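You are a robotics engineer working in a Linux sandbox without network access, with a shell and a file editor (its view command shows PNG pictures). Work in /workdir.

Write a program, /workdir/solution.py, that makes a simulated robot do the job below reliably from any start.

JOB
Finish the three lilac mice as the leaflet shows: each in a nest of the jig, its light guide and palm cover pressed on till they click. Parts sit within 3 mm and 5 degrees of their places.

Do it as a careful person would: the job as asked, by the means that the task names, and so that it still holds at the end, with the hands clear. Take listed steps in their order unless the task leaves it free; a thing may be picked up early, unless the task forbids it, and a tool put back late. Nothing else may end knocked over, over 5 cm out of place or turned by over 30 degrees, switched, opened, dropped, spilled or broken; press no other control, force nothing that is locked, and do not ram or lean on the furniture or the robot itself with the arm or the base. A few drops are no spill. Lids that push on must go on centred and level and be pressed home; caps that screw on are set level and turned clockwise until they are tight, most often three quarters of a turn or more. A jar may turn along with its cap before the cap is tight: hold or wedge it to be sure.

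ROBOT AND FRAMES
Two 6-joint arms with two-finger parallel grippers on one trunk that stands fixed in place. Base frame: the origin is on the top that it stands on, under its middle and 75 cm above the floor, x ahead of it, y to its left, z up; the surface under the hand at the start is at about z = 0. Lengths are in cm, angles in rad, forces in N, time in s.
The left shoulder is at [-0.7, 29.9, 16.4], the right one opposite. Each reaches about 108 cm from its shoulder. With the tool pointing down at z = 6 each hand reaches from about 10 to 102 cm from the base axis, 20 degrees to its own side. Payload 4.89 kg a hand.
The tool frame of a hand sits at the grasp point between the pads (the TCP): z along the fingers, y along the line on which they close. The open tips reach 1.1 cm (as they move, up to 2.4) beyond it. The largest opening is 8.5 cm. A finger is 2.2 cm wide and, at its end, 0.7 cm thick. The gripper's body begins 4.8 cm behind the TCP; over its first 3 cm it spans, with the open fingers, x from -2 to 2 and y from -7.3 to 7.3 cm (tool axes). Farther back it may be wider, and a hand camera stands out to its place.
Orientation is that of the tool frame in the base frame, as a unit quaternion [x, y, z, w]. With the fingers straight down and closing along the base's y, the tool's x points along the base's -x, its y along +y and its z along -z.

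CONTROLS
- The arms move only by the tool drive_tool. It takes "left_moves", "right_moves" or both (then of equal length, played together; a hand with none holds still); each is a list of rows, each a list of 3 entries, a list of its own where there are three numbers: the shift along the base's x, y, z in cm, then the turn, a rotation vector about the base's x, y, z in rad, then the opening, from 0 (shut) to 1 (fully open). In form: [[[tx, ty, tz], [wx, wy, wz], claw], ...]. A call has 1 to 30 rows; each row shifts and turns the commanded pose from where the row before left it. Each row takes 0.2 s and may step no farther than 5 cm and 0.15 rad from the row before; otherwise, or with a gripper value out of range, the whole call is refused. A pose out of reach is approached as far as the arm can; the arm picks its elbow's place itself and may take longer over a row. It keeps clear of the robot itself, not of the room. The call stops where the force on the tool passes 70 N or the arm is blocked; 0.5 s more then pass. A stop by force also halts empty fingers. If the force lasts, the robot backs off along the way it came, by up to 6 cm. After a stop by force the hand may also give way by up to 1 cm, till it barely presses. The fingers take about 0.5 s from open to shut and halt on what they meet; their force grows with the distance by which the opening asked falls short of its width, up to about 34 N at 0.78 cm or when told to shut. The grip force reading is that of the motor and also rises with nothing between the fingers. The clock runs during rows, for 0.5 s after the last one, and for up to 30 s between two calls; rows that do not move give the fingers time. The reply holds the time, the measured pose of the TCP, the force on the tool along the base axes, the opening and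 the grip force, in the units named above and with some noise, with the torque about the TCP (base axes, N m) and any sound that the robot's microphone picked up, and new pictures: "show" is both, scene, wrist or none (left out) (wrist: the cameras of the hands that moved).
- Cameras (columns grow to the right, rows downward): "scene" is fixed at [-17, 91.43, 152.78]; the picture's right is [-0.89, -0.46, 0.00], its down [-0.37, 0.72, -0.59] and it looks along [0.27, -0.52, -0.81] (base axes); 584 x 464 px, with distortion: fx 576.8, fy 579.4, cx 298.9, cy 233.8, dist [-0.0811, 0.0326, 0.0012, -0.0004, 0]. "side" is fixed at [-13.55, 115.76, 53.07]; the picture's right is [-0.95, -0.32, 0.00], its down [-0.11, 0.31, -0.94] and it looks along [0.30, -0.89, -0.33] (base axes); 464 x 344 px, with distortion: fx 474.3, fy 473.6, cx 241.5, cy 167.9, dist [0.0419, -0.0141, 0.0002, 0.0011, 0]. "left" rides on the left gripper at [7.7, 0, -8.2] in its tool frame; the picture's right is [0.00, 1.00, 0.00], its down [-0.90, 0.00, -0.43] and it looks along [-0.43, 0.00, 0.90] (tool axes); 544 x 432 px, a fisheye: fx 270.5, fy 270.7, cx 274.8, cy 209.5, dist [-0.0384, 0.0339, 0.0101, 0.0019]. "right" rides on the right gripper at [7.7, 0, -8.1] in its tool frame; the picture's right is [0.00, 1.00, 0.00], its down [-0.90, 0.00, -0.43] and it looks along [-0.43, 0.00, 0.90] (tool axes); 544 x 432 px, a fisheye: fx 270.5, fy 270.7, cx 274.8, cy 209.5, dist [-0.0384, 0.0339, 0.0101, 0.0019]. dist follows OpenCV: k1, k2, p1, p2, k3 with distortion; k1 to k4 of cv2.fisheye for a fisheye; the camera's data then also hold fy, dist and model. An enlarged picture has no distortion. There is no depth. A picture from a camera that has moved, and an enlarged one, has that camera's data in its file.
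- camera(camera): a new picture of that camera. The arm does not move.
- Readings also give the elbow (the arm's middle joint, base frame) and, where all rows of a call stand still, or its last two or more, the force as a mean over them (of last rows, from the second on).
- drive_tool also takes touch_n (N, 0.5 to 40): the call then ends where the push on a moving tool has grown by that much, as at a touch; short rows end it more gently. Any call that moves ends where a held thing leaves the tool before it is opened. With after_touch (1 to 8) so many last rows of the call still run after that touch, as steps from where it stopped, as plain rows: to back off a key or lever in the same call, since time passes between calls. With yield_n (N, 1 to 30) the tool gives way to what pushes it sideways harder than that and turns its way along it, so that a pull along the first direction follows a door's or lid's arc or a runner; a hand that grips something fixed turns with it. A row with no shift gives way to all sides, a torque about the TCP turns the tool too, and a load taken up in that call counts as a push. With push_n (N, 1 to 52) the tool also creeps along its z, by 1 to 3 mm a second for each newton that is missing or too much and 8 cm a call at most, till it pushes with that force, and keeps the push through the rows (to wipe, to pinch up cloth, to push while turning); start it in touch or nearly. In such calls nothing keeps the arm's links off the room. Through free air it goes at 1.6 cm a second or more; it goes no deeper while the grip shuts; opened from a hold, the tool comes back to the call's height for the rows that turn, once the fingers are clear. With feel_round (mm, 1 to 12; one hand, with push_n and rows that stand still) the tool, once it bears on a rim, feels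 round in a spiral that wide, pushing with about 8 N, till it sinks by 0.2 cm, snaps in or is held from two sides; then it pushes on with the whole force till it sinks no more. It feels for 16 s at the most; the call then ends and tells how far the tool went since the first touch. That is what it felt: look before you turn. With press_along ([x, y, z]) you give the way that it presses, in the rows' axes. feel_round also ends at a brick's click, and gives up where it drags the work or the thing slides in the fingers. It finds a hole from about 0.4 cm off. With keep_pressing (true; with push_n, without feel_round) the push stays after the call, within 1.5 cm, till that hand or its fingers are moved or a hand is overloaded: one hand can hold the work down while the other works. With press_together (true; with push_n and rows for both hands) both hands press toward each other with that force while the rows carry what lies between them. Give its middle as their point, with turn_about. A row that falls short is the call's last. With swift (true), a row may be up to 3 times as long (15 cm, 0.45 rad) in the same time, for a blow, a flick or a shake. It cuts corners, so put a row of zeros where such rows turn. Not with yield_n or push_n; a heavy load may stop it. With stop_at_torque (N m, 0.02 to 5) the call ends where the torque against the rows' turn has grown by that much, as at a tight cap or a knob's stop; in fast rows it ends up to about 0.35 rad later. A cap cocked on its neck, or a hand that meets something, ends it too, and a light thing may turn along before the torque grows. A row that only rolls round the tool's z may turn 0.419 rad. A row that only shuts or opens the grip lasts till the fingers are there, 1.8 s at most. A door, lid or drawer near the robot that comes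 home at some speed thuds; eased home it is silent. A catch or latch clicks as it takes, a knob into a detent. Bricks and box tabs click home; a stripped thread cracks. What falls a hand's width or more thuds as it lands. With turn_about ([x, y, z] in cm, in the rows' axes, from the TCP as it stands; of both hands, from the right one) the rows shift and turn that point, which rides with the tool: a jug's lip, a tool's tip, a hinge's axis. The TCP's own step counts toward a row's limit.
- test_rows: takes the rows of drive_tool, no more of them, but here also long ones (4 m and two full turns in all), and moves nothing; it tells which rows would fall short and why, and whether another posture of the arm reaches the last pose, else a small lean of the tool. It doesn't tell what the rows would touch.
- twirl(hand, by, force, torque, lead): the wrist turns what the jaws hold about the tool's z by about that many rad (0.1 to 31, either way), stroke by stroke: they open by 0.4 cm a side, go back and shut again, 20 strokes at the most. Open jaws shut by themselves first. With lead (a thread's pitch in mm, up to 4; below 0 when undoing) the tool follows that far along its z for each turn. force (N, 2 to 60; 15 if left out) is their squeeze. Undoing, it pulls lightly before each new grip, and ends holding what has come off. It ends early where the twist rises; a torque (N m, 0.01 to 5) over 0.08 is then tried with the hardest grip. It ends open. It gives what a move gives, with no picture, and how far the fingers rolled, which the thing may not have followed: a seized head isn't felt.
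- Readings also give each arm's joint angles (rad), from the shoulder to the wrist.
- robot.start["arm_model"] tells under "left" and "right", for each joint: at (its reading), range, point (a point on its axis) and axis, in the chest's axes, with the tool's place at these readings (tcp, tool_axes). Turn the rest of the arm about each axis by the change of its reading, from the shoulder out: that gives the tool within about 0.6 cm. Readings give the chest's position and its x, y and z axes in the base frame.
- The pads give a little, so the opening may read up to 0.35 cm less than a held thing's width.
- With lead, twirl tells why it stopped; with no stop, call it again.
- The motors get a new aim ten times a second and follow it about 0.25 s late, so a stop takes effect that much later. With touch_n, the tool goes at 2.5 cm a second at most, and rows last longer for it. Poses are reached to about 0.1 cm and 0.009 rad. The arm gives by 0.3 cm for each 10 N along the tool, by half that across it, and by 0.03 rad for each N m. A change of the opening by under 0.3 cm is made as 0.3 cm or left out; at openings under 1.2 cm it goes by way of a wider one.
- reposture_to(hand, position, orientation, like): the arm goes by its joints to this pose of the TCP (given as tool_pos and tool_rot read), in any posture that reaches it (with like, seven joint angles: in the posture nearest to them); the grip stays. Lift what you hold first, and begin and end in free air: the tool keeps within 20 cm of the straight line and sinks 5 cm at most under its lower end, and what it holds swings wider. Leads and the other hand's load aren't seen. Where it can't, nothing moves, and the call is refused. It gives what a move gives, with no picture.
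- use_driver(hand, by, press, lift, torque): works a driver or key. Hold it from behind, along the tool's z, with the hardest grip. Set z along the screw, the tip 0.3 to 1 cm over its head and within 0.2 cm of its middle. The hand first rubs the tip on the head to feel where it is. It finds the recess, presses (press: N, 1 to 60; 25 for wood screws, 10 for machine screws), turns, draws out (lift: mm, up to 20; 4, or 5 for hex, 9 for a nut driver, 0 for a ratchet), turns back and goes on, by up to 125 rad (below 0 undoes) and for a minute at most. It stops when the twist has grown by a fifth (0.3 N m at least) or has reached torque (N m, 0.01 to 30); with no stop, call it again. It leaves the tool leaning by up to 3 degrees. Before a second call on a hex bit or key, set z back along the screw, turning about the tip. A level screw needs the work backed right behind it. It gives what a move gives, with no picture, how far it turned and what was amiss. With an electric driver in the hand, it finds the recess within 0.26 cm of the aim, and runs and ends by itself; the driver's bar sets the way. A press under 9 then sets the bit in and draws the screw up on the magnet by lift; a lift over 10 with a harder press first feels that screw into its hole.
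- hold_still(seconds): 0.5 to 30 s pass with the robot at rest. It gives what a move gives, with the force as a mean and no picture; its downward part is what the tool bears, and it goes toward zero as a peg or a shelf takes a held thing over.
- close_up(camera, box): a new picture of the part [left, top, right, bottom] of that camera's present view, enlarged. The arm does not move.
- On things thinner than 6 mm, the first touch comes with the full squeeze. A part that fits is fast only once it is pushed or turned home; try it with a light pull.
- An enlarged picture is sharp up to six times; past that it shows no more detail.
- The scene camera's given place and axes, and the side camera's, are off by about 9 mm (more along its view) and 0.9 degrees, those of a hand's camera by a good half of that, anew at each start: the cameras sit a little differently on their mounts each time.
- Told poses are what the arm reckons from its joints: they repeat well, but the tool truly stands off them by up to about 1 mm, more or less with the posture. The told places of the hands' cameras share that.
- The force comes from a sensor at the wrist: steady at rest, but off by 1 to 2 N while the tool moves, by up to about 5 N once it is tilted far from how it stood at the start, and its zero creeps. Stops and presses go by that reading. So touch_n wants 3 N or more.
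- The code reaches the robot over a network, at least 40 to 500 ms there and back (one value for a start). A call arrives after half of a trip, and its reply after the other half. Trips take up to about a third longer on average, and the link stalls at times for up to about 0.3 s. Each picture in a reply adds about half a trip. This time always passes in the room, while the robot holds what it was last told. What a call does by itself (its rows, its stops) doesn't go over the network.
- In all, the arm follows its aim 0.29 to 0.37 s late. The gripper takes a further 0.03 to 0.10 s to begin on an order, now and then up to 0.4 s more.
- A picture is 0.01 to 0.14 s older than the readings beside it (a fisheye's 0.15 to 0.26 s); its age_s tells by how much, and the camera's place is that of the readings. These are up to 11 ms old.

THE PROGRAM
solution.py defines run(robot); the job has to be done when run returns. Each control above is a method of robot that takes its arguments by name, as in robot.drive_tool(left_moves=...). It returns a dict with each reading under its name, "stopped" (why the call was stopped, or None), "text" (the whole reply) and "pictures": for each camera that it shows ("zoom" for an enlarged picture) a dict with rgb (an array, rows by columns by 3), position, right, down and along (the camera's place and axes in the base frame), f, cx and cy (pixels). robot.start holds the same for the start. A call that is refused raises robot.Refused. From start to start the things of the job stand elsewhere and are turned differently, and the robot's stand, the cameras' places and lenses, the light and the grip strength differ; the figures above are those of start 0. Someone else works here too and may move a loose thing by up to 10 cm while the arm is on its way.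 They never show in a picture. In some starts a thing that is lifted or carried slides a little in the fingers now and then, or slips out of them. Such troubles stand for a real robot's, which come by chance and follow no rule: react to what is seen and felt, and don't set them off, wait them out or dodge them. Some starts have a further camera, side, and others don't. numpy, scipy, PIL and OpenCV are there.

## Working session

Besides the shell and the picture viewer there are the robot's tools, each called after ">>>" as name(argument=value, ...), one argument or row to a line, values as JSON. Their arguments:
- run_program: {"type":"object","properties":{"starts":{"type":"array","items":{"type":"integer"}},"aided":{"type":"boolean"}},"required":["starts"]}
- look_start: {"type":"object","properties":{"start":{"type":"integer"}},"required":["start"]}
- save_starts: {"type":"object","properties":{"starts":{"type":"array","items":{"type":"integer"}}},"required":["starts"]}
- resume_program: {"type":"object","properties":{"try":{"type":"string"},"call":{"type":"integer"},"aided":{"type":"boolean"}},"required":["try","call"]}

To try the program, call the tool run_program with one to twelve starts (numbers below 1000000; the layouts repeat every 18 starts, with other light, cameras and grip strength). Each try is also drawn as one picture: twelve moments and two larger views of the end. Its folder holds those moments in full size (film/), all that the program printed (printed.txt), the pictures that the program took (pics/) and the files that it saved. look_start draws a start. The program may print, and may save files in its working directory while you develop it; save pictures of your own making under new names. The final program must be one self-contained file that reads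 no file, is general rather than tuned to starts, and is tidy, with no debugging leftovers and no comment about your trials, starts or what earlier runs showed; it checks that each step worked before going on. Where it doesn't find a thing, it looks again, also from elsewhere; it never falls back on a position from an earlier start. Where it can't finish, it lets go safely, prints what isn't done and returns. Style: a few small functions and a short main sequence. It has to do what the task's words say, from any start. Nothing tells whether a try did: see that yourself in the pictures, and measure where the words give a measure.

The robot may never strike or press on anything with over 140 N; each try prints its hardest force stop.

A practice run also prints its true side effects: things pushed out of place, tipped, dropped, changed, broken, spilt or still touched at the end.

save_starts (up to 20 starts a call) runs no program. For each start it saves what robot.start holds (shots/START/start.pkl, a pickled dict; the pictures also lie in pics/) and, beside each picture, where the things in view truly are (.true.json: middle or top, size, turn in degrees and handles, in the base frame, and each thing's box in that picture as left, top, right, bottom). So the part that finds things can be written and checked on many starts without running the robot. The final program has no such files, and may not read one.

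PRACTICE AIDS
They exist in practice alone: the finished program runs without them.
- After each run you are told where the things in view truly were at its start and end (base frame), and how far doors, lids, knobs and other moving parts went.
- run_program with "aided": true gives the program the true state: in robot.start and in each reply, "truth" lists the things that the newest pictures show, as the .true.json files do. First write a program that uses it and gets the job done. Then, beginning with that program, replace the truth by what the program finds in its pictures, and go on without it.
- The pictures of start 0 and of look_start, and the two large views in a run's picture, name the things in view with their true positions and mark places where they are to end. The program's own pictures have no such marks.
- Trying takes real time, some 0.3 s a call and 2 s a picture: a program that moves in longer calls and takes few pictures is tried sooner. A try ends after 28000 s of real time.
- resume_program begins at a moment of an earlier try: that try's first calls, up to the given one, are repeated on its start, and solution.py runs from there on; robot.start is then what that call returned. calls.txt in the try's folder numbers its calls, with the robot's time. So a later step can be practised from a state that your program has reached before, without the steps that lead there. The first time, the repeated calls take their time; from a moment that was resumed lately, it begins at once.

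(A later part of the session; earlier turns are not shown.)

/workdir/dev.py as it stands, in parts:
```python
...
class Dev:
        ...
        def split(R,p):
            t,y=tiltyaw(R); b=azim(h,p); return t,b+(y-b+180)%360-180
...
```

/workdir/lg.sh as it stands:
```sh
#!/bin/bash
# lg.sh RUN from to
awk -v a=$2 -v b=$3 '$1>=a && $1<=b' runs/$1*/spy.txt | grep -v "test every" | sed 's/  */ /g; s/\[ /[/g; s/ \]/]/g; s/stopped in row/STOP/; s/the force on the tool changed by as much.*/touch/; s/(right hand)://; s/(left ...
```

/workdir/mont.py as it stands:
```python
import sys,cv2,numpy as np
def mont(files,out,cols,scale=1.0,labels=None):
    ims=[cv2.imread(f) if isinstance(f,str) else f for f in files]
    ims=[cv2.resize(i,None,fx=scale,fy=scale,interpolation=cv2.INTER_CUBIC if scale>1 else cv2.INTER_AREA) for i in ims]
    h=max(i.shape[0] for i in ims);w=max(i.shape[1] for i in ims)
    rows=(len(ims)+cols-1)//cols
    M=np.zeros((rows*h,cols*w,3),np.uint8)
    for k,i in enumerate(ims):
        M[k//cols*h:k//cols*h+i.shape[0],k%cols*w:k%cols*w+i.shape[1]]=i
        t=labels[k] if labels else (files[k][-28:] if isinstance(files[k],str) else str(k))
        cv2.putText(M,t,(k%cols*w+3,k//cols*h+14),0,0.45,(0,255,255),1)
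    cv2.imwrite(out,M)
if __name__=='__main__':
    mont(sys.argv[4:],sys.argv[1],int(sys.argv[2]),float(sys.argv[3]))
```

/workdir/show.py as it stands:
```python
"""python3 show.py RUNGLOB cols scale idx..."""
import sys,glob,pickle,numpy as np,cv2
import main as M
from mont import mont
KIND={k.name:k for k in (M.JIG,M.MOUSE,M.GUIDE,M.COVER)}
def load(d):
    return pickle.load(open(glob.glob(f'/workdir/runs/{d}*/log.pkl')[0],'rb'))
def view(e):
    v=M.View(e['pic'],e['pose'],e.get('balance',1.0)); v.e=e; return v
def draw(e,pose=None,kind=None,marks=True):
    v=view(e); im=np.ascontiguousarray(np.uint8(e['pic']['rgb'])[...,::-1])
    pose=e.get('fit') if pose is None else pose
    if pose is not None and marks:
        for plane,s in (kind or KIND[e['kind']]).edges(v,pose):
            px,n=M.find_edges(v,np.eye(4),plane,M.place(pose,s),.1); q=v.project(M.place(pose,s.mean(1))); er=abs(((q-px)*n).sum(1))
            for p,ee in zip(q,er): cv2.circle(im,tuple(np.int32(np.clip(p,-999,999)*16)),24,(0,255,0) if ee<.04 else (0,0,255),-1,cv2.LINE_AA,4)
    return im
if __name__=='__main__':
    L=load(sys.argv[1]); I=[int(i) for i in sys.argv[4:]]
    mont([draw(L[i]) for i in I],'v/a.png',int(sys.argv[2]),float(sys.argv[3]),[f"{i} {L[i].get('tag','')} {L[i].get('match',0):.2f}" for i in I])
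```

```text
truly, at the end (base frame, cm): bare lilac mouse middle [32.6, -0.1, 2.9], turned -90.0 degrees; bare lilac mouse middle [32.6, 10.0, 2.9], turned -90.0 degrees; bare lilac mouse middle [32.6, -10.1, 2.9], turned -89.0 degrees; pink light guide middle [33.7, 10.0, 3.8], turned -90.0 degrees; lilac palm cover middle [36.5, 10.0, 3.4], turned -90.0 degrees; pink light guide middle [33.7, -10.1, 3.8], turned -89.0 degrees; lilac palm cover middle [36.4, -10.1, 3.4], turned -88.0 degrees; pink light guide middle [33.6, -0.1, 3.8], turned -89.0 degrees; lilac palm cover middle [36.4, 0.0, 3.4], turned -90.0 degrees; yellow speed button middle [31.7, 10.0, 4.4], slid to -0.0 (shut 0.0, open 0.1); right mouse button middle [30.0, 11.8, 3.7], turned to -0.0 degrees (shut 0.0, open 1.0); left mouse button middle [30.0, 8.1, 3.7], turned to -0.0 degrees (shut 0.0, open 1.0); yellow thumb button middle [31.4, 6.9, 3.2], slid to -0.0 (shut 0.0, open 0.1); scroll wheel middle [29.2, 10.0, 3.4], turned to -0.0 degrees (shut 0.0, open 360.0); yellow speed button middle [31.6, -0.1, 4.4], slid to -0.0 (shut 0.0, open 0.1); right mouse button middle [29.9, 1.8, 3.7], turned to -0.0 degrees (shut 0.0, open 1.0)
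truly, parts that move: yellow thumb button slides from 0 (shut) to 1 (open) mm: -0 at the start, -0 to -0 on the way, -0 at the end; yellow speed button slides from 0 (shut) to 1 (open) mm: -0 at the start, -0 to -0 on the way, -0 at the end; left mouse button turns from 0 (shut) to 1 (open) degrees: -0 at the start, -0 to -0 on the way, -0 at the end; scroll wheel turns from 0 (shut) to 360 (open) degrees: -0 at the start, -0 to -0 on the way, -0 at the end; right mouse button turns from 0 (shut) to 1 (open) degrees: -0 at the start, -0 to -0 on the way, -0 at the end; right mouse button turns from 0 (shut) to 1 (open) degrees: -0 at the start, -0 to -0 on the way, -0 at the end; right mouse button turns from 0 (shut) to 1 (open) degrees: -0 at the start, -0 to -0 on the way, -0 at the end; right mouse button turns from 0 (shut) to 1 (open) degrees: -0 at the start, -0 to -0 on the way, -0 at the end
calls 407 pics 86 t 759.5 real 1222

start 6: the program ran to its end; ended at 797 s after 418 calls; force stops 1, the hardest at 70 N; side effects: none; picture: runs/021_start6/film.png
truly, at the start (base frame, cm): bare lilac mouse middle [21.1, 11.2, 1.9], turned -70.0 degrees; bare lilac mouse middle [43.5, 16.3, 1.9], turned 135.0 degrees; bare lilac mouse middle [21.5, 36.8, 1.9], turned -147.0 degrees; pink light guide middle [28.8, -33.8, 1.6], turned -90.0 degrees; lilac palm cover middle [27.8, -44.0, 1.6], turned -95.0 degrees; pink light guide middle [37.0, -33.8, 1.6], turned -90.0 degrees; lilac palm cover middle [37.1, -43.4, 1.6], turned -79.0 degrees; pink light guide middle [45.2, -33.8, 1.6], turned -90.0 degrees; lilac palm cover middle [45.2, -43.1, 1.6], turned -90.0 degrees; leaflet middle [64.4, 3.4, 13.3], turned -91.0 degrees; right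 mouse button middle [46.7, 17.0, 2.7], turned to -0.0 degrees (shut 0.0, open 1.0); yellow speed button middle [44.2, 17.0, 3.4], slid to -0.0 (shut 0.0, open 0.1); scroll wheel middle [46.0, 18.8, 2.4], turned to -0.0 degrees (shut 0.0, open 360.0); left mouse button middle [44.1, 19.5, 2.7], turned to -0.0 degrees (shut 0.0, open 1.0); yellow thumb button middle [42.2, 19.4, 2.2], slid to -0.0 (shut 0.0, open 0.1); brass weight middle [43.0, -80.0, 0.8], turned -90.0 degrees
truly, at the end (base frame, cm): bare lilac mouse middle [37.6, -10.0, 2.9], turned -90.0 degrees; bare lilac mouse middle [37.6, -20.0, 2.9], turned -91.0 degrees; bare lilac mouse middle [37.6, 0.0, 2.9], turned -90.0 degrees; pink light guide middle [38.6, -10.0, 3.8], turned -90.0 degrees; lilac palm cover middle [41.4, 0.0, 3.4], turned -91.0 degrees; pink light guide middle [38.6, -20.1, 3.8], turned -91.0 degrees; lilac palm cover middle [41.4, -20.1, 3.4], turned -91.0 degrees; pink light guide middle [38.6, 0.0, 3.8], turned -91.0 degrees; lilac palm cover middle [41.4, -10.0, 3.4], turned -90.0 degrees; yellow speed button middle [36.6, 0.0, 4.4], slid to -0.0 (shut 0.0, open 0.1); right mouse button middle [34.9, 1.9, 3.7], turned to -0.0 degrees (shut 0.0, open 1.0); left mouse button middle [34.9, -1.8, 3.7], turned to -0.0 degrees (shut 0.0, open 1.0); yellow thumb button middle [36.3, -3.1, 3.2], slid to -0.0 (shut 0.0, open 0.1); scroll wheel middle [34.1, 0.0, 3.4], turned to -0.0 degrees (shut 0.0, open 360.0); yellow speed button middle [36.6, -10.0, 4.4], slid to -0.0 (shut 0.0, open 0.1); right mouse button middle [34.9, -8.2, 3.7], turned to -0.0 degrees (shut 0.0, open 1.0)
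truly, parts that move: right mouse button turns from 0 (shut) to 1 (open) degrees: -0 at the start, -0 to -0 on the way, -0 at the end; yellow speed button slides from 0 (shut) to 1 (open) mm: -0 at the start, -0 to -0 on the way, -0 at the end; scroll wheel turns from 0 (shut) to 360 (open) degrees: -0 at the start, -0 to -0 on the way, -0 at the end; left mouse button turns from 0 (shut) to 1 (open) degrees: -0 at the start, -0 to -0 on the way, -0 at the end; yellow thumb button slides from 0 (shut) to 1 (open) mm: -0 at the start, -0 to -0 on the way, -0 at the end; right mouse button turns from 0 (shut) to 1 (open) degrees: -0 at the start, -0 to -0 on the way, -0 at the end; right mouse button turns from 0 (shut) to 1 (open) degrees: -0 at the start, -0 to -0 on the way, -0 at the end; right mouse button turns from 0 (shut) to 1 (open) degrees: -0 at the start, -0 to -0 on the way, -0 at the end
calls 418 pics 86 t 796.7 real 1264

start 7: the program ran to its end; ended at 709 s after 428 calls; force stops 0; side effects: none; picture: runs/021_start7/film.png
truly, at the start (base frame, cm): bare lilac mouse middle [26.9, 20.9, 1.9], turned 124.0 degrees; bare lilac mouse middle [53.9, 21.6, 1.9], turned 19.0 degrees; bare lilac mouse middle [23.0, 40.0, 1.9], turned 96.0 degrees; pink light guide middle [23.8, -28.8, 1.6], turned -90.0 degrees; lilac palm cover middle [23.5, -37.1, 1.6], turned -86.0 degrees; pink light guide middle [32.0, -28.8, 1.6], turned -90.0 degrees; lilac palm cover middle [32.9, -37.2, 1.6], turned -89.0 degrees; pink light guide middle [40.2, -28.8, 1.6], turned -90.0 degrees; lilac palm cover middle [40.6, -38.5, 1.6], turned -82.0 degrees; leaflet middle [58.7, -10.1, 13.3], turned -81.0 degrees; right mouse button middle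 [53.1, 18.5, 2.7], turned to -0.0 degrees (shut 0.0, open 1.0); scroll wheel middle [55.0, 18.3, 2.4], turned to -0.0 degrees (shut 0.0, open 360.0); yellow speed button middle [54.2, 20.7, 3.4], slid to -0.0 (shut 0.0, open 0.1); left mouse button middle [56.5, 19.7, 2.7], turned to -0.0 degrees (shut 0.0, open 1.0); right mouse button middle [30.1, 20.8, 2.7], turned to -0.0 degrees (shut 0.0, open 1.0); scroll wheel middle [29.8, 22.8, 2.4], turned to -0.0 degrees (shut 0.0, open 360.0)
truly, at the end (base frame, cm): bare lilac mouse middle [32.6, -15.1, 2.9], turned -90.0 degrees; bare lilac mouse middle [32.6, 5.1, 2.9], turned -90.0 degrees; bare lilac mouse middle [32.6, -5.1, 2.9], turned -90.0 degrees; pink light guide middle [33.6, 5.1, 3.8], turned -89.0 degrees; lilac palm cover middle [36.4, 5.1, 3.4], turned -90.0 degrees; pink light guide middle [33.7, -15.1, 3.8], turned -90.0 degrees; lilac palm cover middle [36.4, -15.1, 3.4], turned -89.0 degrees; pink light guide middle [33.6, -5.1, 3.8], turned -90.0 degrees; lilac palm cover middle [36.4, -5.2, 3.4], turned -90.0 degrees; yellow speed button middle [31.6, 5.1, 4.4], slid to -0.0 (shut 0.0, open 0.1); right mouse button middle [29.9, 6.9, 3.7], turned to -0.0 degrees (shut 0.0, open 1.0); left mouse button middle [29.9, 3.2, 3.7], turned to -0.0 degrees (shut 0.0, open 1.0); yellow thumb button middle [31.3, 2.0, 3.2], slid to -0.0 (shut 0.0, open 0.1); scroll wheel middle [29.1, 5.1, 3.4], turned to -0.0 degrees (shut 0.0, open 360.0); yellow speed button middle [31.6, -5.1, 4.4], slid to -0.0 (shut 0.0, open 0.1); right mouse button middle [29.9, -3.3, 3.7], turned to -0.0 degrees (shut 0.0, open 1.0)
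truly, parts that move: right mouse button turns from 0 (shut) to 1 (open) degrees: -0 at the start, -0 to -0 on the way, -0 at the end; scroll wheel turns from 0 (shut) to 360 (open) degrees: -0 at the start, -0 to -0 on the way, -0 at the end; yellow speed button slides from 0 (shut) to 1 (open) mm: -0 at the start, -0 to -0 on the way, -0 at the end; left mouse button turns from 0 (shut) to 1 (open) degrees: -0 at the start, -0 to -0 on the way, -0 at the end; right mouse button turns from 0 (shut) to 1 (open) degrees: -0 at the start, -0 to -0 on the way, -0 at the end; scroll wheel turns from 0 (shut) to 360 (open) degrees: -0 at the start, -0 to -0 on the way, -0 at the end; right mouse button turns from 0 (shut) to 1 (open) degrees: -0 at the start, -0 to -0 on the way, -0 at the end; scroll wheel turns from 0 (shut) to 360 (open) degrees: -0 at the start, -0 to -0 on the way, -0 at the end
calls 428 pics 86 t 708.8 real 1208

start 9: the program ran to its end; ended at 186 s after 98 calls; force stops 0; side effects: batch mouse is still touched; picture: runs/021_start9/film.png
truly, at the start (base frame, cm): bare lilac mouse middle [44.7, 41.4, 1.9], turned 89.0 degrees; bare lilac mouse middle [21.9, 13.6, 1.9], turned 42.0 degrees; bare lilac mouse middle [37.2, 25.2, 1.9], turned 151.0 degrees; pink light guide middle [28.8, -33.8, 1.6], turned -90.0 degrees; lilac palm cover middle [29.0, -43.0, 1.6], turned -89.0 degrees; pink light guide middle [37.0, -33.8, 1.6], turned -90.0 degrees; lilac palm cover middle [36.8, -42.8, 1.6], turned -99.0 degrees; pink light guide middle [45.2, -33.8, 1.6], turned -90.0 degrees; lilac palm cover middle [44.5, -44.2, 1.6], turned -87.0 degrees; leaflet middle [60.7, 1.7, 13.3], turned -85.0 degrees; right mouse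 button middle [40.0, 26.6, 2.7], turned to -0.0 degrees (shut 0.0, open 1.0); yellow speed button middle [37.6, 26.0, 3.4], slid to -0.0 (shut 0.0, open 0.1); scroll wheel middle [38.8, 28.2, 2.4], turned to -0.0 degrees (shut 0.0, open 360.0); left mouse button middle [36.8, 28.4, 2.7], turned to -0.0 degrees (shut 0.0, open 1.0); left mouse button middle [25.1, 12.8, 2.7], turned to -0.0 degrees (shut 0.0, open 1.0); scroll wheel middle [24.2, 11.0, 2.4], turned to -0.0 degrees (shut 0.0, open 360.0)
truly, at the end (base frame, cm): bare lilac mouse middle [44.7, 41.4, 1.9], turned 89.0 degrees; bare lilac mouse middle [37.6, -9.9, 2.9], turned -90.0 degrees; bare lilac mouse middle [37.7, -20.0, 2.9], turned -90.0 degrees; pink light guide middle [28.8, -33.8, 1.6], turned -90.0 degrees; lilac palm cover middle [29.0, -43.0, 1.6], turned -89.0 degrees; pink light guide middle [37.0, -33.8, 1.6], turned -90.0 degrees; lilac palm cover middle [36.8, -42.8, 1.6], turned -99.0 degrees; pink light guide middle [45.2, -33.8, 1.6], turned -90.0 degrees; lilac palm cover middle [44.5, -44.2, 1.6], turned -87.0 degrees; yellow speed button middle [36.6, -9.9, 4.4], slid to -0.0 (shut 0.0, open 0.1); yellow thumb button middle [36.3, -13.0, 3.2], slid to -0.0 (shut 0.0, open 0.1); left mouse button middle [34.9, -11.8, 3.7], turned to -0.0 degrees (shut 0.0, open 1.0); right mouse button middle [34.9, -8.1, 3.7], turned to -0.0 degrees (shut 0.0, open 1.0); scroll wheel middle [34.1, -10.0, 3.4], turned to -0.1 degrees (shut 0.0, open 360.0); right mouse button middle [35.0, -18.1, 3.7], turned to -0.0 degrees (shut 0.0, open 1.0); yellow speed button middle [36.7, -20.0, 4.4], slid to -0.0 (shut 0.0, open 0.1)
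truly, parts that move: right mouse button turns from 0 (shut) to 1 (open) degrees: -0 at the start, -0 to -0 on the way, -0 at the end; yellow speed button slides from 0 (shut) to 1 (open) mm: -0 at the start, -0 to -0 on the way, -0 at the end; scroll wheel turns from 0 (shut) to 360 (open) degrees: -0 at the start, -0 to -0 on the way, -0 at the end; left mouse button turns from 0 (shut) to 1 (open) degrees: -0 at the start, -0 to -0 on the way, -0 at the end; left mouse button turns from 0 (shut) to 1 (open) degrees: -0 at the start, -0 to -0 on the way, -0 at the end; scroll wheel turns from 0 (shut) to 360 (open) degrees: -0 at the start, -0 to -0 on the way, -0 at the end; scroll wheel turns from 0 (shut) to 360 (open) degrees: -0 at the start, -0.1 to -0 on the way, -0.1 at the end; left mouse button turns from 0 (shut) to 1 (open) degrees: -0 at the start, -0 to -0 on the way, -0 at the end
nest_mouse 0 the mouse has slipped
ise Trouble(f"the {kind.name} has slipped")
main.Trouble: the mouse has slipped

calls 98 pics 25 t 186.0 real 291

start 10: the program ran to its end; ended at 290 s after 170 calls; force stops 0; side effects: none; picture: runs/021_start10/film.png
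truly, at the start (base frame, cm): bare lilac mouse middle [42.6, 18.4, 1.9], turned 89.0 degrees; bare lilac mouse middle [14.1, 10.5, 1.9], turned -99.0 degrees; bare lilac mouse middle [21.8, 36.2, 1.9], turned 137.0 degrees; pink light guide middle [28.8, -33.8, 1.6], turned -90.0 degrees; lilac palm cover middle [27.5, -42.8, 1.6], turned -94.0 degrees; pink light guide middle [37.0, -33.8, 1.6], turned -90.0 degrees; lilac palm cover middle [37.8, -43.5, 1.6], turned -89.0 degrees; pink light guide middle [45.2, -33.8, 1.6], turned -90.0 degrees; lilac palm cover middle [45.7, -42.6, 1.6], turned -86.0 degrees; leaflet middle [63.3, -7.0, 13.3], turned -92.0 degrees; right mouse button middle [45.2, 16.5, 2.7], turned to -0.0 degrees (shut 0.0, open 1.0); yellow speed button middle [43.6, 18.3, 3.4], slid to -0.0 (shut 0.0, open 0.1); scroll wheel middle [46.1, 18.3, 2.4], turned to -0.0 degrees (shut 0.0, open 360.0); left mouse button middle [45.3, 20.1, 2.7], turned to -0.0 degrees (shut 0.0, open 1.0); yellow thumb button middle [43.9, 21.4, 2.2], slid to -0.0 (shut 0.0, open 0.1); brass weight middle [43.0, -80.0, 0.8], turned -90.0 degrees
truly, at the end (base frame, cm): bare lilac mouse middle [37.6, -20.1, 2.9], turned -90.0 degrees; bare lilac mouse middle [14.1, 10.5, 1.9], turned -99.0 degrees; bare lilac mouse middle [21.8, 36.2, 1.9], turned 137.0 degrees; pink light guide middle [28.8, -33.8, 1.6], turned -90.0 degrees; lilac palm cover middle [27.5, -42.8, 1.6], turned -94.0 degrees; pink light guide middle [37.0, -33.8, 1.6], turned -90.0 degrees; lilac palm cover middle [37.8, -43.5, 1.6], turned -89.0 degrees; pink light guide middle [45.2, -33.8, 1.6], turned -90.0 degrees; lilac palm cover middle [45.7, -42.6, 1.6], turned -86.0 degrees;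 right mouse button middle [24.9, 36.9, 2.7], turned to -0.0 degrees (shut 0.0, open 1.0); scroll wheel middle [24.1, 38.8, 2.4], turned to -0.0 degrees (shut 0.0, open 360.0); yellow speed button middle [22.4, 36.9, 3.4], slid to -0.0 (shut 0.0, open 0.1); left mouse button middle [22.3, 39.4, 2.7], turned to -0.0 degrees (shut 0.0, open 1.0); yellow thumb button middle [20.4, 39.3, 2.2], slid to -0.0 (shut 0.0, open 0.1)
truly, parts that move: right mouse button turns from 0 (shut) to 1 (open) degrees: -0 at the start, -0 to -0 on the way, -0 at the end; yellow speed button slides from 0 (shut) to 1 (open) mm: -0 at the start, -0 to -0 on the way, -0 at the end; scroll wheel turns from 0 (shut) to 360 (open) degrees: -0 at the start, -0 to -0 on the way, -0 at the end; left mouse button turns from 0 (shut) to 1 (open) degrees: -0 at the start, -0 to -0 on the way, -0 at the end; yellow thumb button slides from 0 (shut) to 1 (open) mm: -0 at the start, -0 to -0 on the way, -0 at the end; left mouse button turns from 0 (shut) to 1 (open) degrees: -0 at the start, -0 to -0 on the way, -0 at the end; left mouse button turns from 0 (shut) to 1 (open) degrees: -0 at the start, -0 to -0 on the way, -0 at the end; right mouse button turns from 0 (shut) to 1 (open) degrees: -0 at the start, -0 to -0 on the way, -0 at the end
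nest_mouse 0 the mouse is out of reach
nest_mouse 0 the mouse is out of reach
nest_mouse 0 the mouse is out of reach
in.py", line 631, in persist
    raise Trouble("gave up")
main.Trouble: gave up

calls 170 pics 29 t 289.5 real 414

start 11: the program ran to its end; ended at 398 s after 186 calls; force stops 0; side effects: none; picture: runs/021_start11/film.png
truly, at the start (base frame, cm): bare lilac mouse middle [41.6, 11.8, 1.9], turned -82.0 degrees; bare lilac mouse middle [33.0, 24.4, 1.9], turned 88.0 degrees; bare lilac mouse middle [53.5, 32.6, 1.9], turned -153.0 degrees; pink light guide middle [28.8, -33.8, 1.6], turned -90.0 degrees; lilac palm cover middle [29.2, -43.6, 1.6], turned -94.0 degrees; pink light guide middle [37.0, -33.8, 1.6], turned -90.0 degrees; lilac palm cover middle [37.4, -43.7, 1.6], turned -83.0 degrees; pink light guide middle [45.2, -33.8, 1.6], turned -90.0 degrees; lilac palm cover middle [45.5, -43.4, 1.6], turned -86.0 degrees; leaflet middle [62.8, -10.9, 13.3], turned -84.0 degrees; yellow thumb button middle [40.8, 8.6, 2.2], slid to -0.0 (shut 0.0, open 0.1); yellow speed button middle [40.7, 11.7, 3.4], slid to -0.0 (shut 0.0, open 0.1); left mouse button middle [39.3, 9.6, 2.7], turned to -0.0 degrees (shut 0.0, open 1.0); scroll wheel middle [38.2, 11.3, 2.4], turned to -0.0 degrees (shut 0.0, open 360.0); right mouse button middle [38.8, 13.2, 2.7], turned to -0.0 degrees (shut 0.0, open 1.0); right mouse button middle [35.6, 22.4, 2.7], turned to -0.0 degrees (shut 0.0, open 1.0)
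truly, at the end (base frame, cm): bare lilac mouse middle [37.6, -10.0, 2.9], turned -90.0 degrees; bare lilac mouse middle [37.7, -19.8, 2.9], turned -90.0 degrees; bare lilac mouse middle [37.6, 0.0, 2.9], turned -90.0 degrees; pink light guide middle [28.8, -33.8, 1.6], turned -90.0 degrees; lilac palm cover middle [29.2, -43.6, 1.6], turned -94.0 degrees; pink light guide middle [37.0, -33.8, 1.6], turned -90.0 degrees; lilac palm cover middle [37.4, -43.7, 1.6], turned -83.0 degrees; pink light guide middle [42.7, -24.4, 1.2], turned -144.0 degrees; lilac palm cover middle [45.5, -43.4, 1.6], turned -86.0 degrees
truly, parts that move: yellow thumb button slides from 0 (shut) to 1 (open) mm: -0 at the start, -0 to -0 on the way, -0 at the end; yellow speed button slides from 0 (shut) to 1 (open) mm: -0 at the start, -0 to -0 on the way, -0 at the end; left mouse button turns from 0 (shut) to 1 (open) degrees: -0 at the start, -0 to -0 on the way, -0 at the end; scroll wheel turns from 0 (shut) to 360 (open) degrees: -0 at the start, -0 to -0 on the way, -0 at the end; right mouse button turns from 0 (shut) to 1 (open) degrees: -0 at the start, -0 to -0 on the way, -0 at the end; right mouse button turns from 0 (shut) to 1 (open) degrees: -0 at the start, -0 to -0 on the way, -0 at the end; left mouse button turns from 0 (shut) to 1 (open) degrees: -0 at the start, -0 to -0 on the way, -0 at the end; right mouse button turns from 0 (shut) to 1 (open) degrees: -0 at the start, -0 to -0 on the way, -0 at the end
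fit_part -10 the left arm was stopped: stopped in row 4 (left hand): the held thing left the tool; the commanded pose is now the measured one
fit_part -10 no light guide was found
fit_part -10 no light guide was found
in.py", line 631, in persist
    raise Trouble("gave up")
main.Trouble: gave up

calls 186 pics 47 t 397.8 real 576

start 13: the program ran to its end; ended at 173 s after 83 calls; force stops 0; side effects: batch mouse is still touched; picture: runs/021_start13/film.png
truly, at the start (base frame, cm): bare lilac mouse middle [5.2, 18.4, 1.9], turned 88.0 degrees; bare lilac mouse middle [21.7, 42.6, 1.9], turned -100.0 degrees; bare lilac mouse middle [29.9, 54.7, 1.9], turned -75.0 degrees; pink light guide middle [18.8, -18.8, 1.6], turned -90.0 degrees; lilac palm cover middle [18.7, -29.3, 1.6], turned -95.0 degrees; pink light guide middle [27.0, -18.8, 1.6], turned -90.0 degrees; lilac palm cover middle [26.1, -29.3, 1.6], turned -87.0 degrees; pink light guide middle [35.2, -18.8, 1.6], turned -90.0 degrees; lilac palm cover middle [35.7, -29.2, 1.6], turned -85.0 degrees; leaflet middle [56.2, 5.3, 13.3], turned -87.0 degrees
truly, at the end (base frame, cm): bare lilac mouse middle [5.2, 18.4, 1.9], turned 88.0 degrees; bare lilac mouse middle [27.4, -5.0, 4.6], turned -90.0 degrees; bare lilac mouse middle [29.9, 54.7, 1.9], turned -75.0 degrees; pink light guide middle [18.8, -18.8, 1.6], turned -90.0 degrees; lilac palm cover middle [18.7, -29.3, 1.6], turned -95.0 degrees; pink light guide middle [27.0, -18.8, 1.6], turned -90.0 degrees; lilac palm cover middle [26.1, -29.3, 1.6], turned -87.0 degrees; pink light guide middle [35.2, -18.8, 1.6], turned -90.0 degrees; lilac palm cover middle [35.7, -29.2, 1.6], turned -85.0 degrees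; yellow speed button middle [26.1, -5.0, 5.8], slid to -0.0 (shut 0.0, open 0.1); left mouse button middle [24.7, -6.8, 4.5], turned to -0.0 degrees (shut 0.0, open 1.0); right mouse button middle [24.7, -3.2, 4.6], turned to -0.0 degrees (shut 0.0, open 1.0); scroll wheel middle [24.0, -5.0, 4.1], turned to -0.0 degrees (shut 0.0, open 360.0); leaflet middle [56.2, 5.3, 13.3], turned -87.0 degrees; right mouse button middle [7.8, 16.5, 2.7], turned to -0.0 degrees (shut 0.0, open 1.0); scroll wheel middle [8.6, 18.3, 2.4], turned to -0.0 degrees (shut 0.0, open 360.0)
truly, parts that move: yellow speed button slides from 0 (shut) to 1 (open) mm: -0 at the start, -0 to -0 on the way, -0 at the end; yellow thumb button slides from 0 (shut) to 1 (open) mm: -0 at the start, -0 to -0 on the way, -0 at the end; left mouse button turns from 0 (shut) to 1 (open) degrees: -0 at the start, -0 to -0 on the way, -0 at the end; scroll wheel turns from 0 (shut) to 360 (open) degrees: -0 at the start, -0 to -0 on the way, -0 at the end; right mouse button turns from 0 (shut) to 1 (open) degrees: -0 at the start, -0 to -0 on the way, -0 at the end; right mouse button turns from 0 (shut) to 1 (open) degrees: -0 at the start, -0 to -0 on the way, -0 at the end; right mouse button turns from 0 (shut) to 1 (open) degrees: -0 at the start, -0 to -0 on the way, -0 at the end; left mouse button turns from 0 (shut) to 1 (open) degrees: -0 at the start, -0 to -0 on the way, -0 at the end
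nest_mouse -10 the mouse has slipped
ise Trouble(f"the {kind.name} has slipped")
main.Trouble: the mouse has slipped

calls 83 pics 20 t 172.3 real 261

start 15: the program ran to its end; ended at 794 s after 457 calls; force stops 1, the hardest at 70 N; side effects: none; picture: runs/021_start15/film.png
truly, at the start (base frame, cm): bare lilac mouse middle [34.0, 19.1, 1.9], turned -112.0 degrees; bare lilac mouse middle [13.7, 26.8, 1.9], turned 94.0 degrees; bare lilac mouse middle [40.3, 39.0, 1.9], turned -158.0 degrees; lilac palm cover middle [19.2, -39.2, 1.6], turned -94.0 degrees; pink light guide middle [27.0, -28.8, 1.6], turned -90.0 degrees; lilac palm cover middle [27.4, -38.8, 1.6], turned -96.0 degrees; pink light guide middle [35.2, -28.8, 1.6], turned -90.0 degrees; lilac palm cover middle [35.1, -39.3, 1.6], turned -84.0 degrees; leaflet middle [54.0, -2.2, 13.3], turned -92.0 degrees; yellow speed button middle [33.1, 19.5, 3.4], slid to -0.0 (shut 0.0, open 0.1); yellow thumb button middle [31.6, 16.8, 2.2], slid to -0.0 (shut 0.0, open 0.1); right mouse button middle [32.2, 21.8, 2.7], turned to -0.0 degrees (shut 0.0, open 1.0); left mouse button middle [30.8, 18.5, 2.7], turned to -0.0 degrees (shut 0.0, open 1.0); scroll wheel middle [30.8, 20.5, 2.4], turned to -0.0 degrees (shut 0.0, open 360.0)
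truly, at the end (base frame, cm): bare lilac mouse middle [27.6, -15.0, 2.9], turned -89.0 degrees; bare lilac mouse middle [27.6, -4.8, 2.9], turned -90.0 degrees; bare lilac mouse middle [27.6, 4.8, 2.9], turned -90.0 degrees; pink light guide middle [28.6, -4.8, 3.8], turned -90.0 degrees; lilac palm cover middle [31.4, -4.8, 3.4], turned -91.0 degrees; pink light guide middle [28.7, -15.0, 3.8], turned -89.0 degrees; lilac palm cover middle [31.5, -15.0, 3.4], turned -89.0 degrees; pink light guide middle [28.6, 4.8, 3.8], turned -91.0 degrees; lilac palm cover middle [31.4, 4.8, 3.4], turned -91.0 degrees; yellow speed button middle [26.6, 4.8, 4.4], slid to -0.0 (shut 0.0, open 0.1); right mouse button middle [24.9, 6.7, 3.7], turned to -0.0 degrees (shut 0.0, open 1.0); left mouse button middle [24.9, 3.0, 3.7], turned to -0.0 degrees (shut 0.0, open 1.0); yellow speed button middle [26.6, -4.8, 4.4], slid to -0.0 (shut 0.0, open 0.1); yellow thumb button middle [26.3, 1.8, 3.2], slid to -0.0 (shut 0.0, open 0.1); scroll wheel middle [24.1, 4.8, 3.4], turned to -0.0 degrees (shut 0.0, open 360.0); right mouse button middle [24.9, -3.0, 3.7], turned to -0.0 degrees (shut 0.0, open 1.0)
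truly, parts that move: yellow speed button slides from 0 (shut) to 1 (open) mm: -0 at the start, -0 to -0 on the way, -0 at the end; yellow thumb button slides from 0 (shut) to 1 (open) mm: -0 at the start, -0 to -0 on the way, -0 at the end; right mouse button turns from 0 (shut) to 1 (open) degrees: -0 at the start, -0 to -0 on the way, -0 at the end; left mouse button turns from 0 (shut) to 1 (open) degrees: -0 at the start, -0 to -0 on the way, -0 at the end; scroll wheel turns from 0 (shut) to 360 (open) degrees: -0 at the start, -0 to -0 on the way, -0 at the end; right mouse button turns from 0 (shut) to 1 (open) degrees: -0 at the start, -0 to -0 on the way, -0 at the end; scroll wheel turns from 0 (shut) to 360 (open) degrees: -0 at the start, -0 to -0 on the way, -0 at the end; right mouse button turns from 0 (shut) to 1 (open) degrees: -0 at the start, -0 to -0 on the way, -0 at the end
calls 457 pics 91 t 794.2 real 1266

start 17: the program ran to its end; ended at 737 s after 420 calls; force stops 0; side effects: none; picture: runs/021_start17/film.png
truly, at the start (base frame, cm): bare lilac mouse middle [13.2, -8.8, 1.9], turned -7.0 degrees; bare lilac mouse middle [13.8, 26.4, 1.9], turned 74.0 degrees; bare lilac mouse middle [35.2, 46.3, 1.9], turned 66.0 degrees; pink light guide middle [23.8, -28.8, 1.6], turned -90.0 degrees; lilac palm cover middle [23.5, -39.0, 1.6], turned -92.0 degrees; pink light guide middle [32.0, -28.8, 1.6], turned -90.0 degrees; lilac palm cover middle [31.2, -37.1, 1.6], turned -94.0 degrees; pink light guide middle [40.2, -28.8, 1.6], turned -90.0 degrees; lilac palm cover middle [38.9, -39.1, 1.6], turned -88.0 degrees; leaflet middle [56.0, -9.3, 13.3], turned -81.0 degrees; yellow scroll wheel middle [31.0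, -74.5, 1.8], turned -90.0 degrees; brass weight middle [38.0, -75.0, 0.8], turned -90.0 degrees; blue click switch middle [24.5, -73.5, 1.6], turned -90.0 degrees; yellow thumb button middle [16.1, -10.5, 2.2], slid to -0.0 (shut 0.0, open 0.1); yellow speed button middle [13.1, -9.8, 3.4], slid to -0.0 (shut 0.0, open 0.1); left mouse button middle [14.7, -11.7, 2.7], turned to -0.0 degrees (shut 0.0, open 1.0)
truly, at the end (base frame, cm): bare lilac mouse middle [32.6, 5.0, 2.9], turned -90.0 degrees; bare lilac mouse middle [32.7, -15.1, 2.9], turned -90.0 degrees; bare lilac mouse middle [32.6, -5.1, 2.9], turned -90.0 degrees; pink light guide middle [33.7, 5.0, 3.8], turned -91.0 degrees; lilac palm cover middle [36.5, 5.0, 3.4], turned -90.0 degrees; pink light guide middle [33.7, -15.1, 3.8], turned -90.0 degrees; lilac palm cover middle [36.5, -15.1, 3.4], turned -89.0 degrees; pink light guide middle [33.6, -5.1, 3.8], turned -90.0 degrees; lilac palm cover middle [36.4, -5.0, 3.4], turned -89.0 degrees; yellow speed button middle [31.6, 5.0, 4.4], slid to -0.0 (shut 0.0, open 0.1); right mouse button middle [29.9, 6.9, 3.7], turned to -0.0 degrees (shut 0.0, open 1.0); left mouse button middle [29.9, 3.2, 3.7], turned to -0.0 degrees (shut 0.0, open 1.0); yellow thumb button middle [31.3, 2.0, 3.2], slid to -0.0 (shut 0.0, open 0.1); scroll wheel middle [29.1, 5.0, 3.4], turned to -0.0 degrees (shut 0.0, open 360.0); yellow speed button middle [31.6, -5.1, 4.4], slid to -0.0 (shut 0.0, open 0.1); right mouse button middle [29.9, -3.3, 3.7], turned to -0.0 degrees (shut 0.0, open 1.0)
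truly, parts that move: yellow thumb button slides from 0 (shut) to 1 (open) mm: -0 at the start, -0 to -0 on the way, -0 at the end; yellow speed button slides from 0 (shut) to 1 (open) mm: -0 at the start, -0 to -0 on the way, -0 at the end; left mouse button turns from 0 (shut) to 1 (open) degrees: -0 at the start, -0 to -0 on the way, -0 at the end; scroll wheel turns from 0 (shut) to 360 (open) degrees: -0 at the start, -0 to -0 on the way, -0 at the end; right mouse button turns from 0 (shut) to 1 (open) degrees: -0 at the start, -0 to -0 on the way, -0 at the end; right mouse button turns from 0 (shut) to 1 (open) degrees: -0 at the start, -0 to -0 on the way, -0 at the end; right mouse button turns from 0 (shut) to 1 (open) degrees: -0 at the start, -0 to -0 on the way, -0 at the end; scroll wheel turns from 0 (shut) to 360 (open) degrees: -0 at the start, -0 to -0 on the way, -0 at the end
calls 420 pics 86 t 736.9 real 1173
```

```bash
cd /workdir && echo S3; ./lg.sh 021_start3 398 414 140; echo S4; ./lg.sh 021_start4 152 170 140; echo S11; ./lg.sh 021_start11 149 160 140;  echo S13; ./lg.sh 021_start13 76 83 140; echo S9; ./lg.sh 021_start9 93 98 140
```

```text
S3
398 M nested_mouse l mouse #81 m=0.88 at [32.55 5.04 1.01 -0.09] d [-0.07 -0.01 -0.06 -0.22 -0.1 0.] err [-0.05 0.03 0.01] -0.1 tilt 0
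399 M check_hold l cover #82 m=0.87 at [36.46 5.14 5.89 0.16] d [0.05 0.04 0.03 -0.29 -0.23 0.04] err [-0.04 0.04 -0.01] 0.2 tilt 0
400 l 4 t 643.1 p [35.75, 4.99, 5.86] F [0.4, 0.0, -0.3] w 6.4 g 27.8 
401 l 4 t 644.6 p [35.82, 5.04, 5.84] F [0.4, 0.1, -0.2] w 6.4 g 27.6 
402 l 4 t 646.1 p [35.71, 5.01, 5.73] F [0.3, 0.4, -0.1] w 6.4 g 27.4 
403 l 6 {'touch_n': 5} t 648.0 p [35.59, 5.03, 4.97] F [0.2, 0.2, -0.1] w 6.4 g 27.2 
404 l 4 t 649.7 p [35.59, 5.03, 4.97] F [0.2, 0.0, 0.0] w 7.48 g 0.0 
405 l 5 t 651.4 p [37.29, 5.02, 9.72] F [0.0, -0.1, -0.5] w 7.48 g 0.0 
406 M nested_mouse l mouse #83 m=0.88 at [32.57 5.05 1. -0.] d [0.01 0.02 -0.01 0.09 0.02 -0.] err [-0.03 0.05 -0.] -0.0 tilt 0
407 M fit_part l cover #84 m=1.00 at [36.95 4.97 3.33 2.04] d [0.56 -0.08 -0.04 2.04 -0.18 -0.] err [-0.05 0.07 0.03] 0.0 tilt 1
408 l 4 t 653.6 p [37.29, 5.02, 9.72] F [0.1, 0.1, -0.5] w 0.0 g 35.2 
409 l 6 t 655.5 p [36.07, 5.03, 10.37] F [0.7, -0.3, 0.1] w 0.0 g 35.5 
410 l 4 t 657.0 p [36.03, 5.06, 7.91] F [0.4, 0.0, 0.5] w 0.0 g 35.5 
411 l 4 t 658.5 p [36.03, 5.06, 7.91] F [0.4, 0.1, 0.3] w 0.0 g 35.2 
412 l 4 t 660.0 p [36.17, 5.01, 7.96] F [0.4, 0.2, 0.6] w 0.0 g 35.3 
413 l 4 t 661.5 p [36.17, 5.01, 7.76] F [0.5, -0.2, 0.8] w 0.0 g 35.5 
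414 l 4 t 663.0 p [36.15, 5.0, 7.47] F [0.5, -0.3, 0.7] w 0.0 g 36.0 
S4
152 M check_hold l guide #37 m=0.53 at [38.65 -10.25 5.62 -1.11] d [-0.01 -0.27 -0.02 -0.67 -0.08 0.05] err [0.05 -0.25 -0.08] -0.1 tilt 2
153 l 4 t 297.7 p [39.0, -9.85, 7.24] F [-2.0, -0.1, 8.8] w 0.37 g 32.6 
154 l 4 t 299.4 p [39.02, -9.85, 7.21] F [-1.0, 0.3, 15.8] w 0.37 g 32.7 
155 l 4 t 301.1 p [39.02, -9.84, 7.21] F [-2.8, -1.5, 22.5] w 0.37 g 32.8 
156 l 4 t 302.8 p [39.03, -9.83, 7.22] F [0.1, -2.3, 22.6] w 0.37 g 32.2 
157 l 6 {'touch_n': 5} t 304.1 p [38.97, -9.72, 7.23] F [0.5, -0.9, 1.3] w 0.37 g 33.0 STOP 3  touch
158 l 4 t 305.9 p [38.85, -9.66, 7.21] F [0.4, 0.0, 0.6] w 0.99 g 0.1 
159 l 5 t 307.9 p [38.84, -9.63, 12.22] F [0.2, -0.5, -0.4] w 0.99 g 0.1 
160 M nested_mouse l mouse #38 m=0.97 at [37.66 -9.97 0.22 -1.06] d [-0.05 0.09 -0.01 0.35 0.08 0.1] err [0.05 0.04 -0.78] -0.1 tilt 0
161 M fit_part l guide #39 m=0.27 NONE at [38.79 -9.65 3.01 0.87] d [0.07 0.33 0.02 1.93 -0.02 0.02] err [-0.11 0.15 -1.09] 1.9 tilt 16
162 l 4 t 310.6 p [38.83, -9.63, 12.21] F [0.1, -0.8, -0.4] w 0.0 g 29.9 
163 l 4 t 312.3 p [38.91, -9.94, 9.64] F [0.4, -0.3, 0.1] w 0.0 g 29.7 
164 l 4 t 314.0 p [38.9, -10.01, 7.62] F [-1.6, 0.8, 8.7] w 0.0 g 29.8 
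165 l 4 t 315.7 p [38.91, -10.02, 7.6] F [-2.6, 1.8, 15.1] w 0.0 g 29.7 
166 l 4 t 317.4 p [38.94, -10.03, 7.6] F [-5.7, 0.8, 22.4] w 0.0 g 29.9 
167 l 4 t 319.2 p [38.91, -10.03, 7.58] F [-6.5, 1.9, 29.2] w 0.0 g 30.2 
168 l 4 t 320.9 p [38.98, -10.05, 7.57] F [-8.1, 3.3, 34.3] w 0.0 g 29.5 
169 l 4 t 322.6 p [38.97, -10.06, 7.56] F [-8.2, 4.2, 41.0] w 0.0 g 30.1 
170 l 4 t 324.3 p [38.95, -10.07, 7.55] F [-8.9, 5.2, 45.7] w 0.0 g 30.2 
S11
149 l 4 t 330.5 p [45.31, -31.86, 4.69] F [-0.7, -0.5, 0.0] w 0.36 g 30.0 
150 l 5 t 332.6 p [45.33, -31.89, 10.5] F [-0.4, -0.5, -1.1] w 0.36 g 29.2 
151 l 15 t 336.8 p [38.84, -19.91, 11.86] F [-0.5, -0.4, -1.0] w 0.36 g 29.3 
152 l 4 t 338.7 p [38.67, -19.92, 9.35] F [0.0, -0.3, -0.2] w 0.36 g 29.3 
153 M nested_mouse l mouse #36 m=0.84 at [37.63 -20. 0.99 0.09] d [-0.03 -0.03 -0.02 -0.02 -0.18 -0.04] err [-0.06 -0. -0.01] 0.1 tilt 0
154 M check_hold l guide #37 m=0.45 at [38.65 -20.03 6.26 0.41] d [0.02 -0.05 -0. 0.31 0.04 -0.14] err [-0.05 1.77 0.26] 0.4 tilt 4
155 l 4 t 342.1 p [39.04, -19.92, 7.67] F [0.5, -1.0, -0.4] w 0.0 g 25.0 STOP 4  the held thing left the tool; the commanded pose is now the
155 TROUBLE the left arm was stopped: STOP 4  the held thing left the tool; the commanded pose is now the measured one
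157 l 4 t 344.8 p [39.05, -19.92, 7.68] F [0.3, -0.5, -0.4] w 3.0 g 0.1 
158 l 4 t 346.7 p [39.03, -19.92, 10.47] F [-0.3, -0.6, -1.1] w 3.0 g 0.0 
159 l 4 t 349.1 p [39.03, -19.92, 10.47] F [-0.4, -0.5, -1.3] w 8.48 g 0.0 
160 test left hand would fall short: row 5, 6, 7 (row 5: joint 3 at its end (1 is at the shoulder); short by 3.5 cm and 0.175 rad; no clear 
S13
76 r 4 t 159.6 p [23.7, 42.16, 2.89] F [0.3, 1.3, -0.6] w 8.52 g 0.1 
77 r 4 t 161.1 p [23.65, 42.27, 2.83] F [-0.5, 0.4, -0.8] w 8.52 g 0.1 
78 r 4 t 163.1 p [23.67, 42.26, 2.86] F [-0.3, 0.1, 0.2] w 6.6 g 36.5 
79 r 6 t 165.1 p [23.72, 42.27, 10.56] F [0.7, 0.0, -2.6] w 6.6 g 36.3 heard: click, click
80 r 23 t 170.5 p [29.5, -4.92, 9.77] F [-0.2, 0.2, -1.2] w 6.6 g 37.0 
81 r 5 t 172.3 p [29.54, -4.99, 5.8] F [0.3, 1.2, 1.2] w 6.6 g 36.5 
82 M check_hold r mouse #18 m=0.23 NONE at [27.65 -4.83 2.88 -0.11] d [-0. 0.16 -0.16 -0.63 1.74 -2.65] err [0.31 0.24 0.18] -0.1 tilt 16
82 TROUBLE the mouse has slipped
83 Traceback (most recent call last):
S9
93 l 4 t 173.0 p [20.63, 15.01, 2.83] F [0.3, 0.2, -0.3] w 8.52 g 0.2 
94 l 4 t 174.8 p [20.63, 15.01, 2.84] F [0.2, -0.1, 3.1] w 6.6 g 38.7 
95 l 6 t 176.8 p [20.62, 14.99, 10.41] F [-0.2, -0.6, -1.3] w 6.6 g 38.8 
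96 l 30 t 183.5 p [39.47, -10.01, 9.77] F [0.0, 0.0, -0.7] w 6.6 g 39.1 
97 l 5 t 186.0 p [39.38, -9.93, 5.91] F [0.3, -0.4, 0.1] w 5.96 g 36.8 
97 TROUBLE the mouse has slipped
98 Traceback (most recent call last):
```

```bash
cd /workdir && cat > sh2.py <<'EOF'
"""python3 sh2.py cols scale run:idx,idx ..."""
from show import *
ims,lab=[],[]
for a in sys.argv[3:]:
    r,I=a.split(':'); L=load(r.replace('s','_start')+'/../'+'' if False else r.replace('s','_start')) if False else pickle.load(open(f"/workdir/runs/{r.replace('s','_start')}/log.pkl",'rb'))
    for i in map(int,I.split(',')): ims.append(draw(L[i])); lab.append(f"{r[3:]} {i} {L[i].get('tag','')} {L[i].get('match',0):.2f}")
mont(ims,'v/a.png',int(sys.argv[1]),float(sys.argv[2]),lab)
EOF
python3 sh2.py 4 0.6 021s3:-5,-4,-3,-2 021s4:-5,-4,-3,-2 021s9:-2 021s13:-2 021s11:-9,-8
```

```text
(no output)
```

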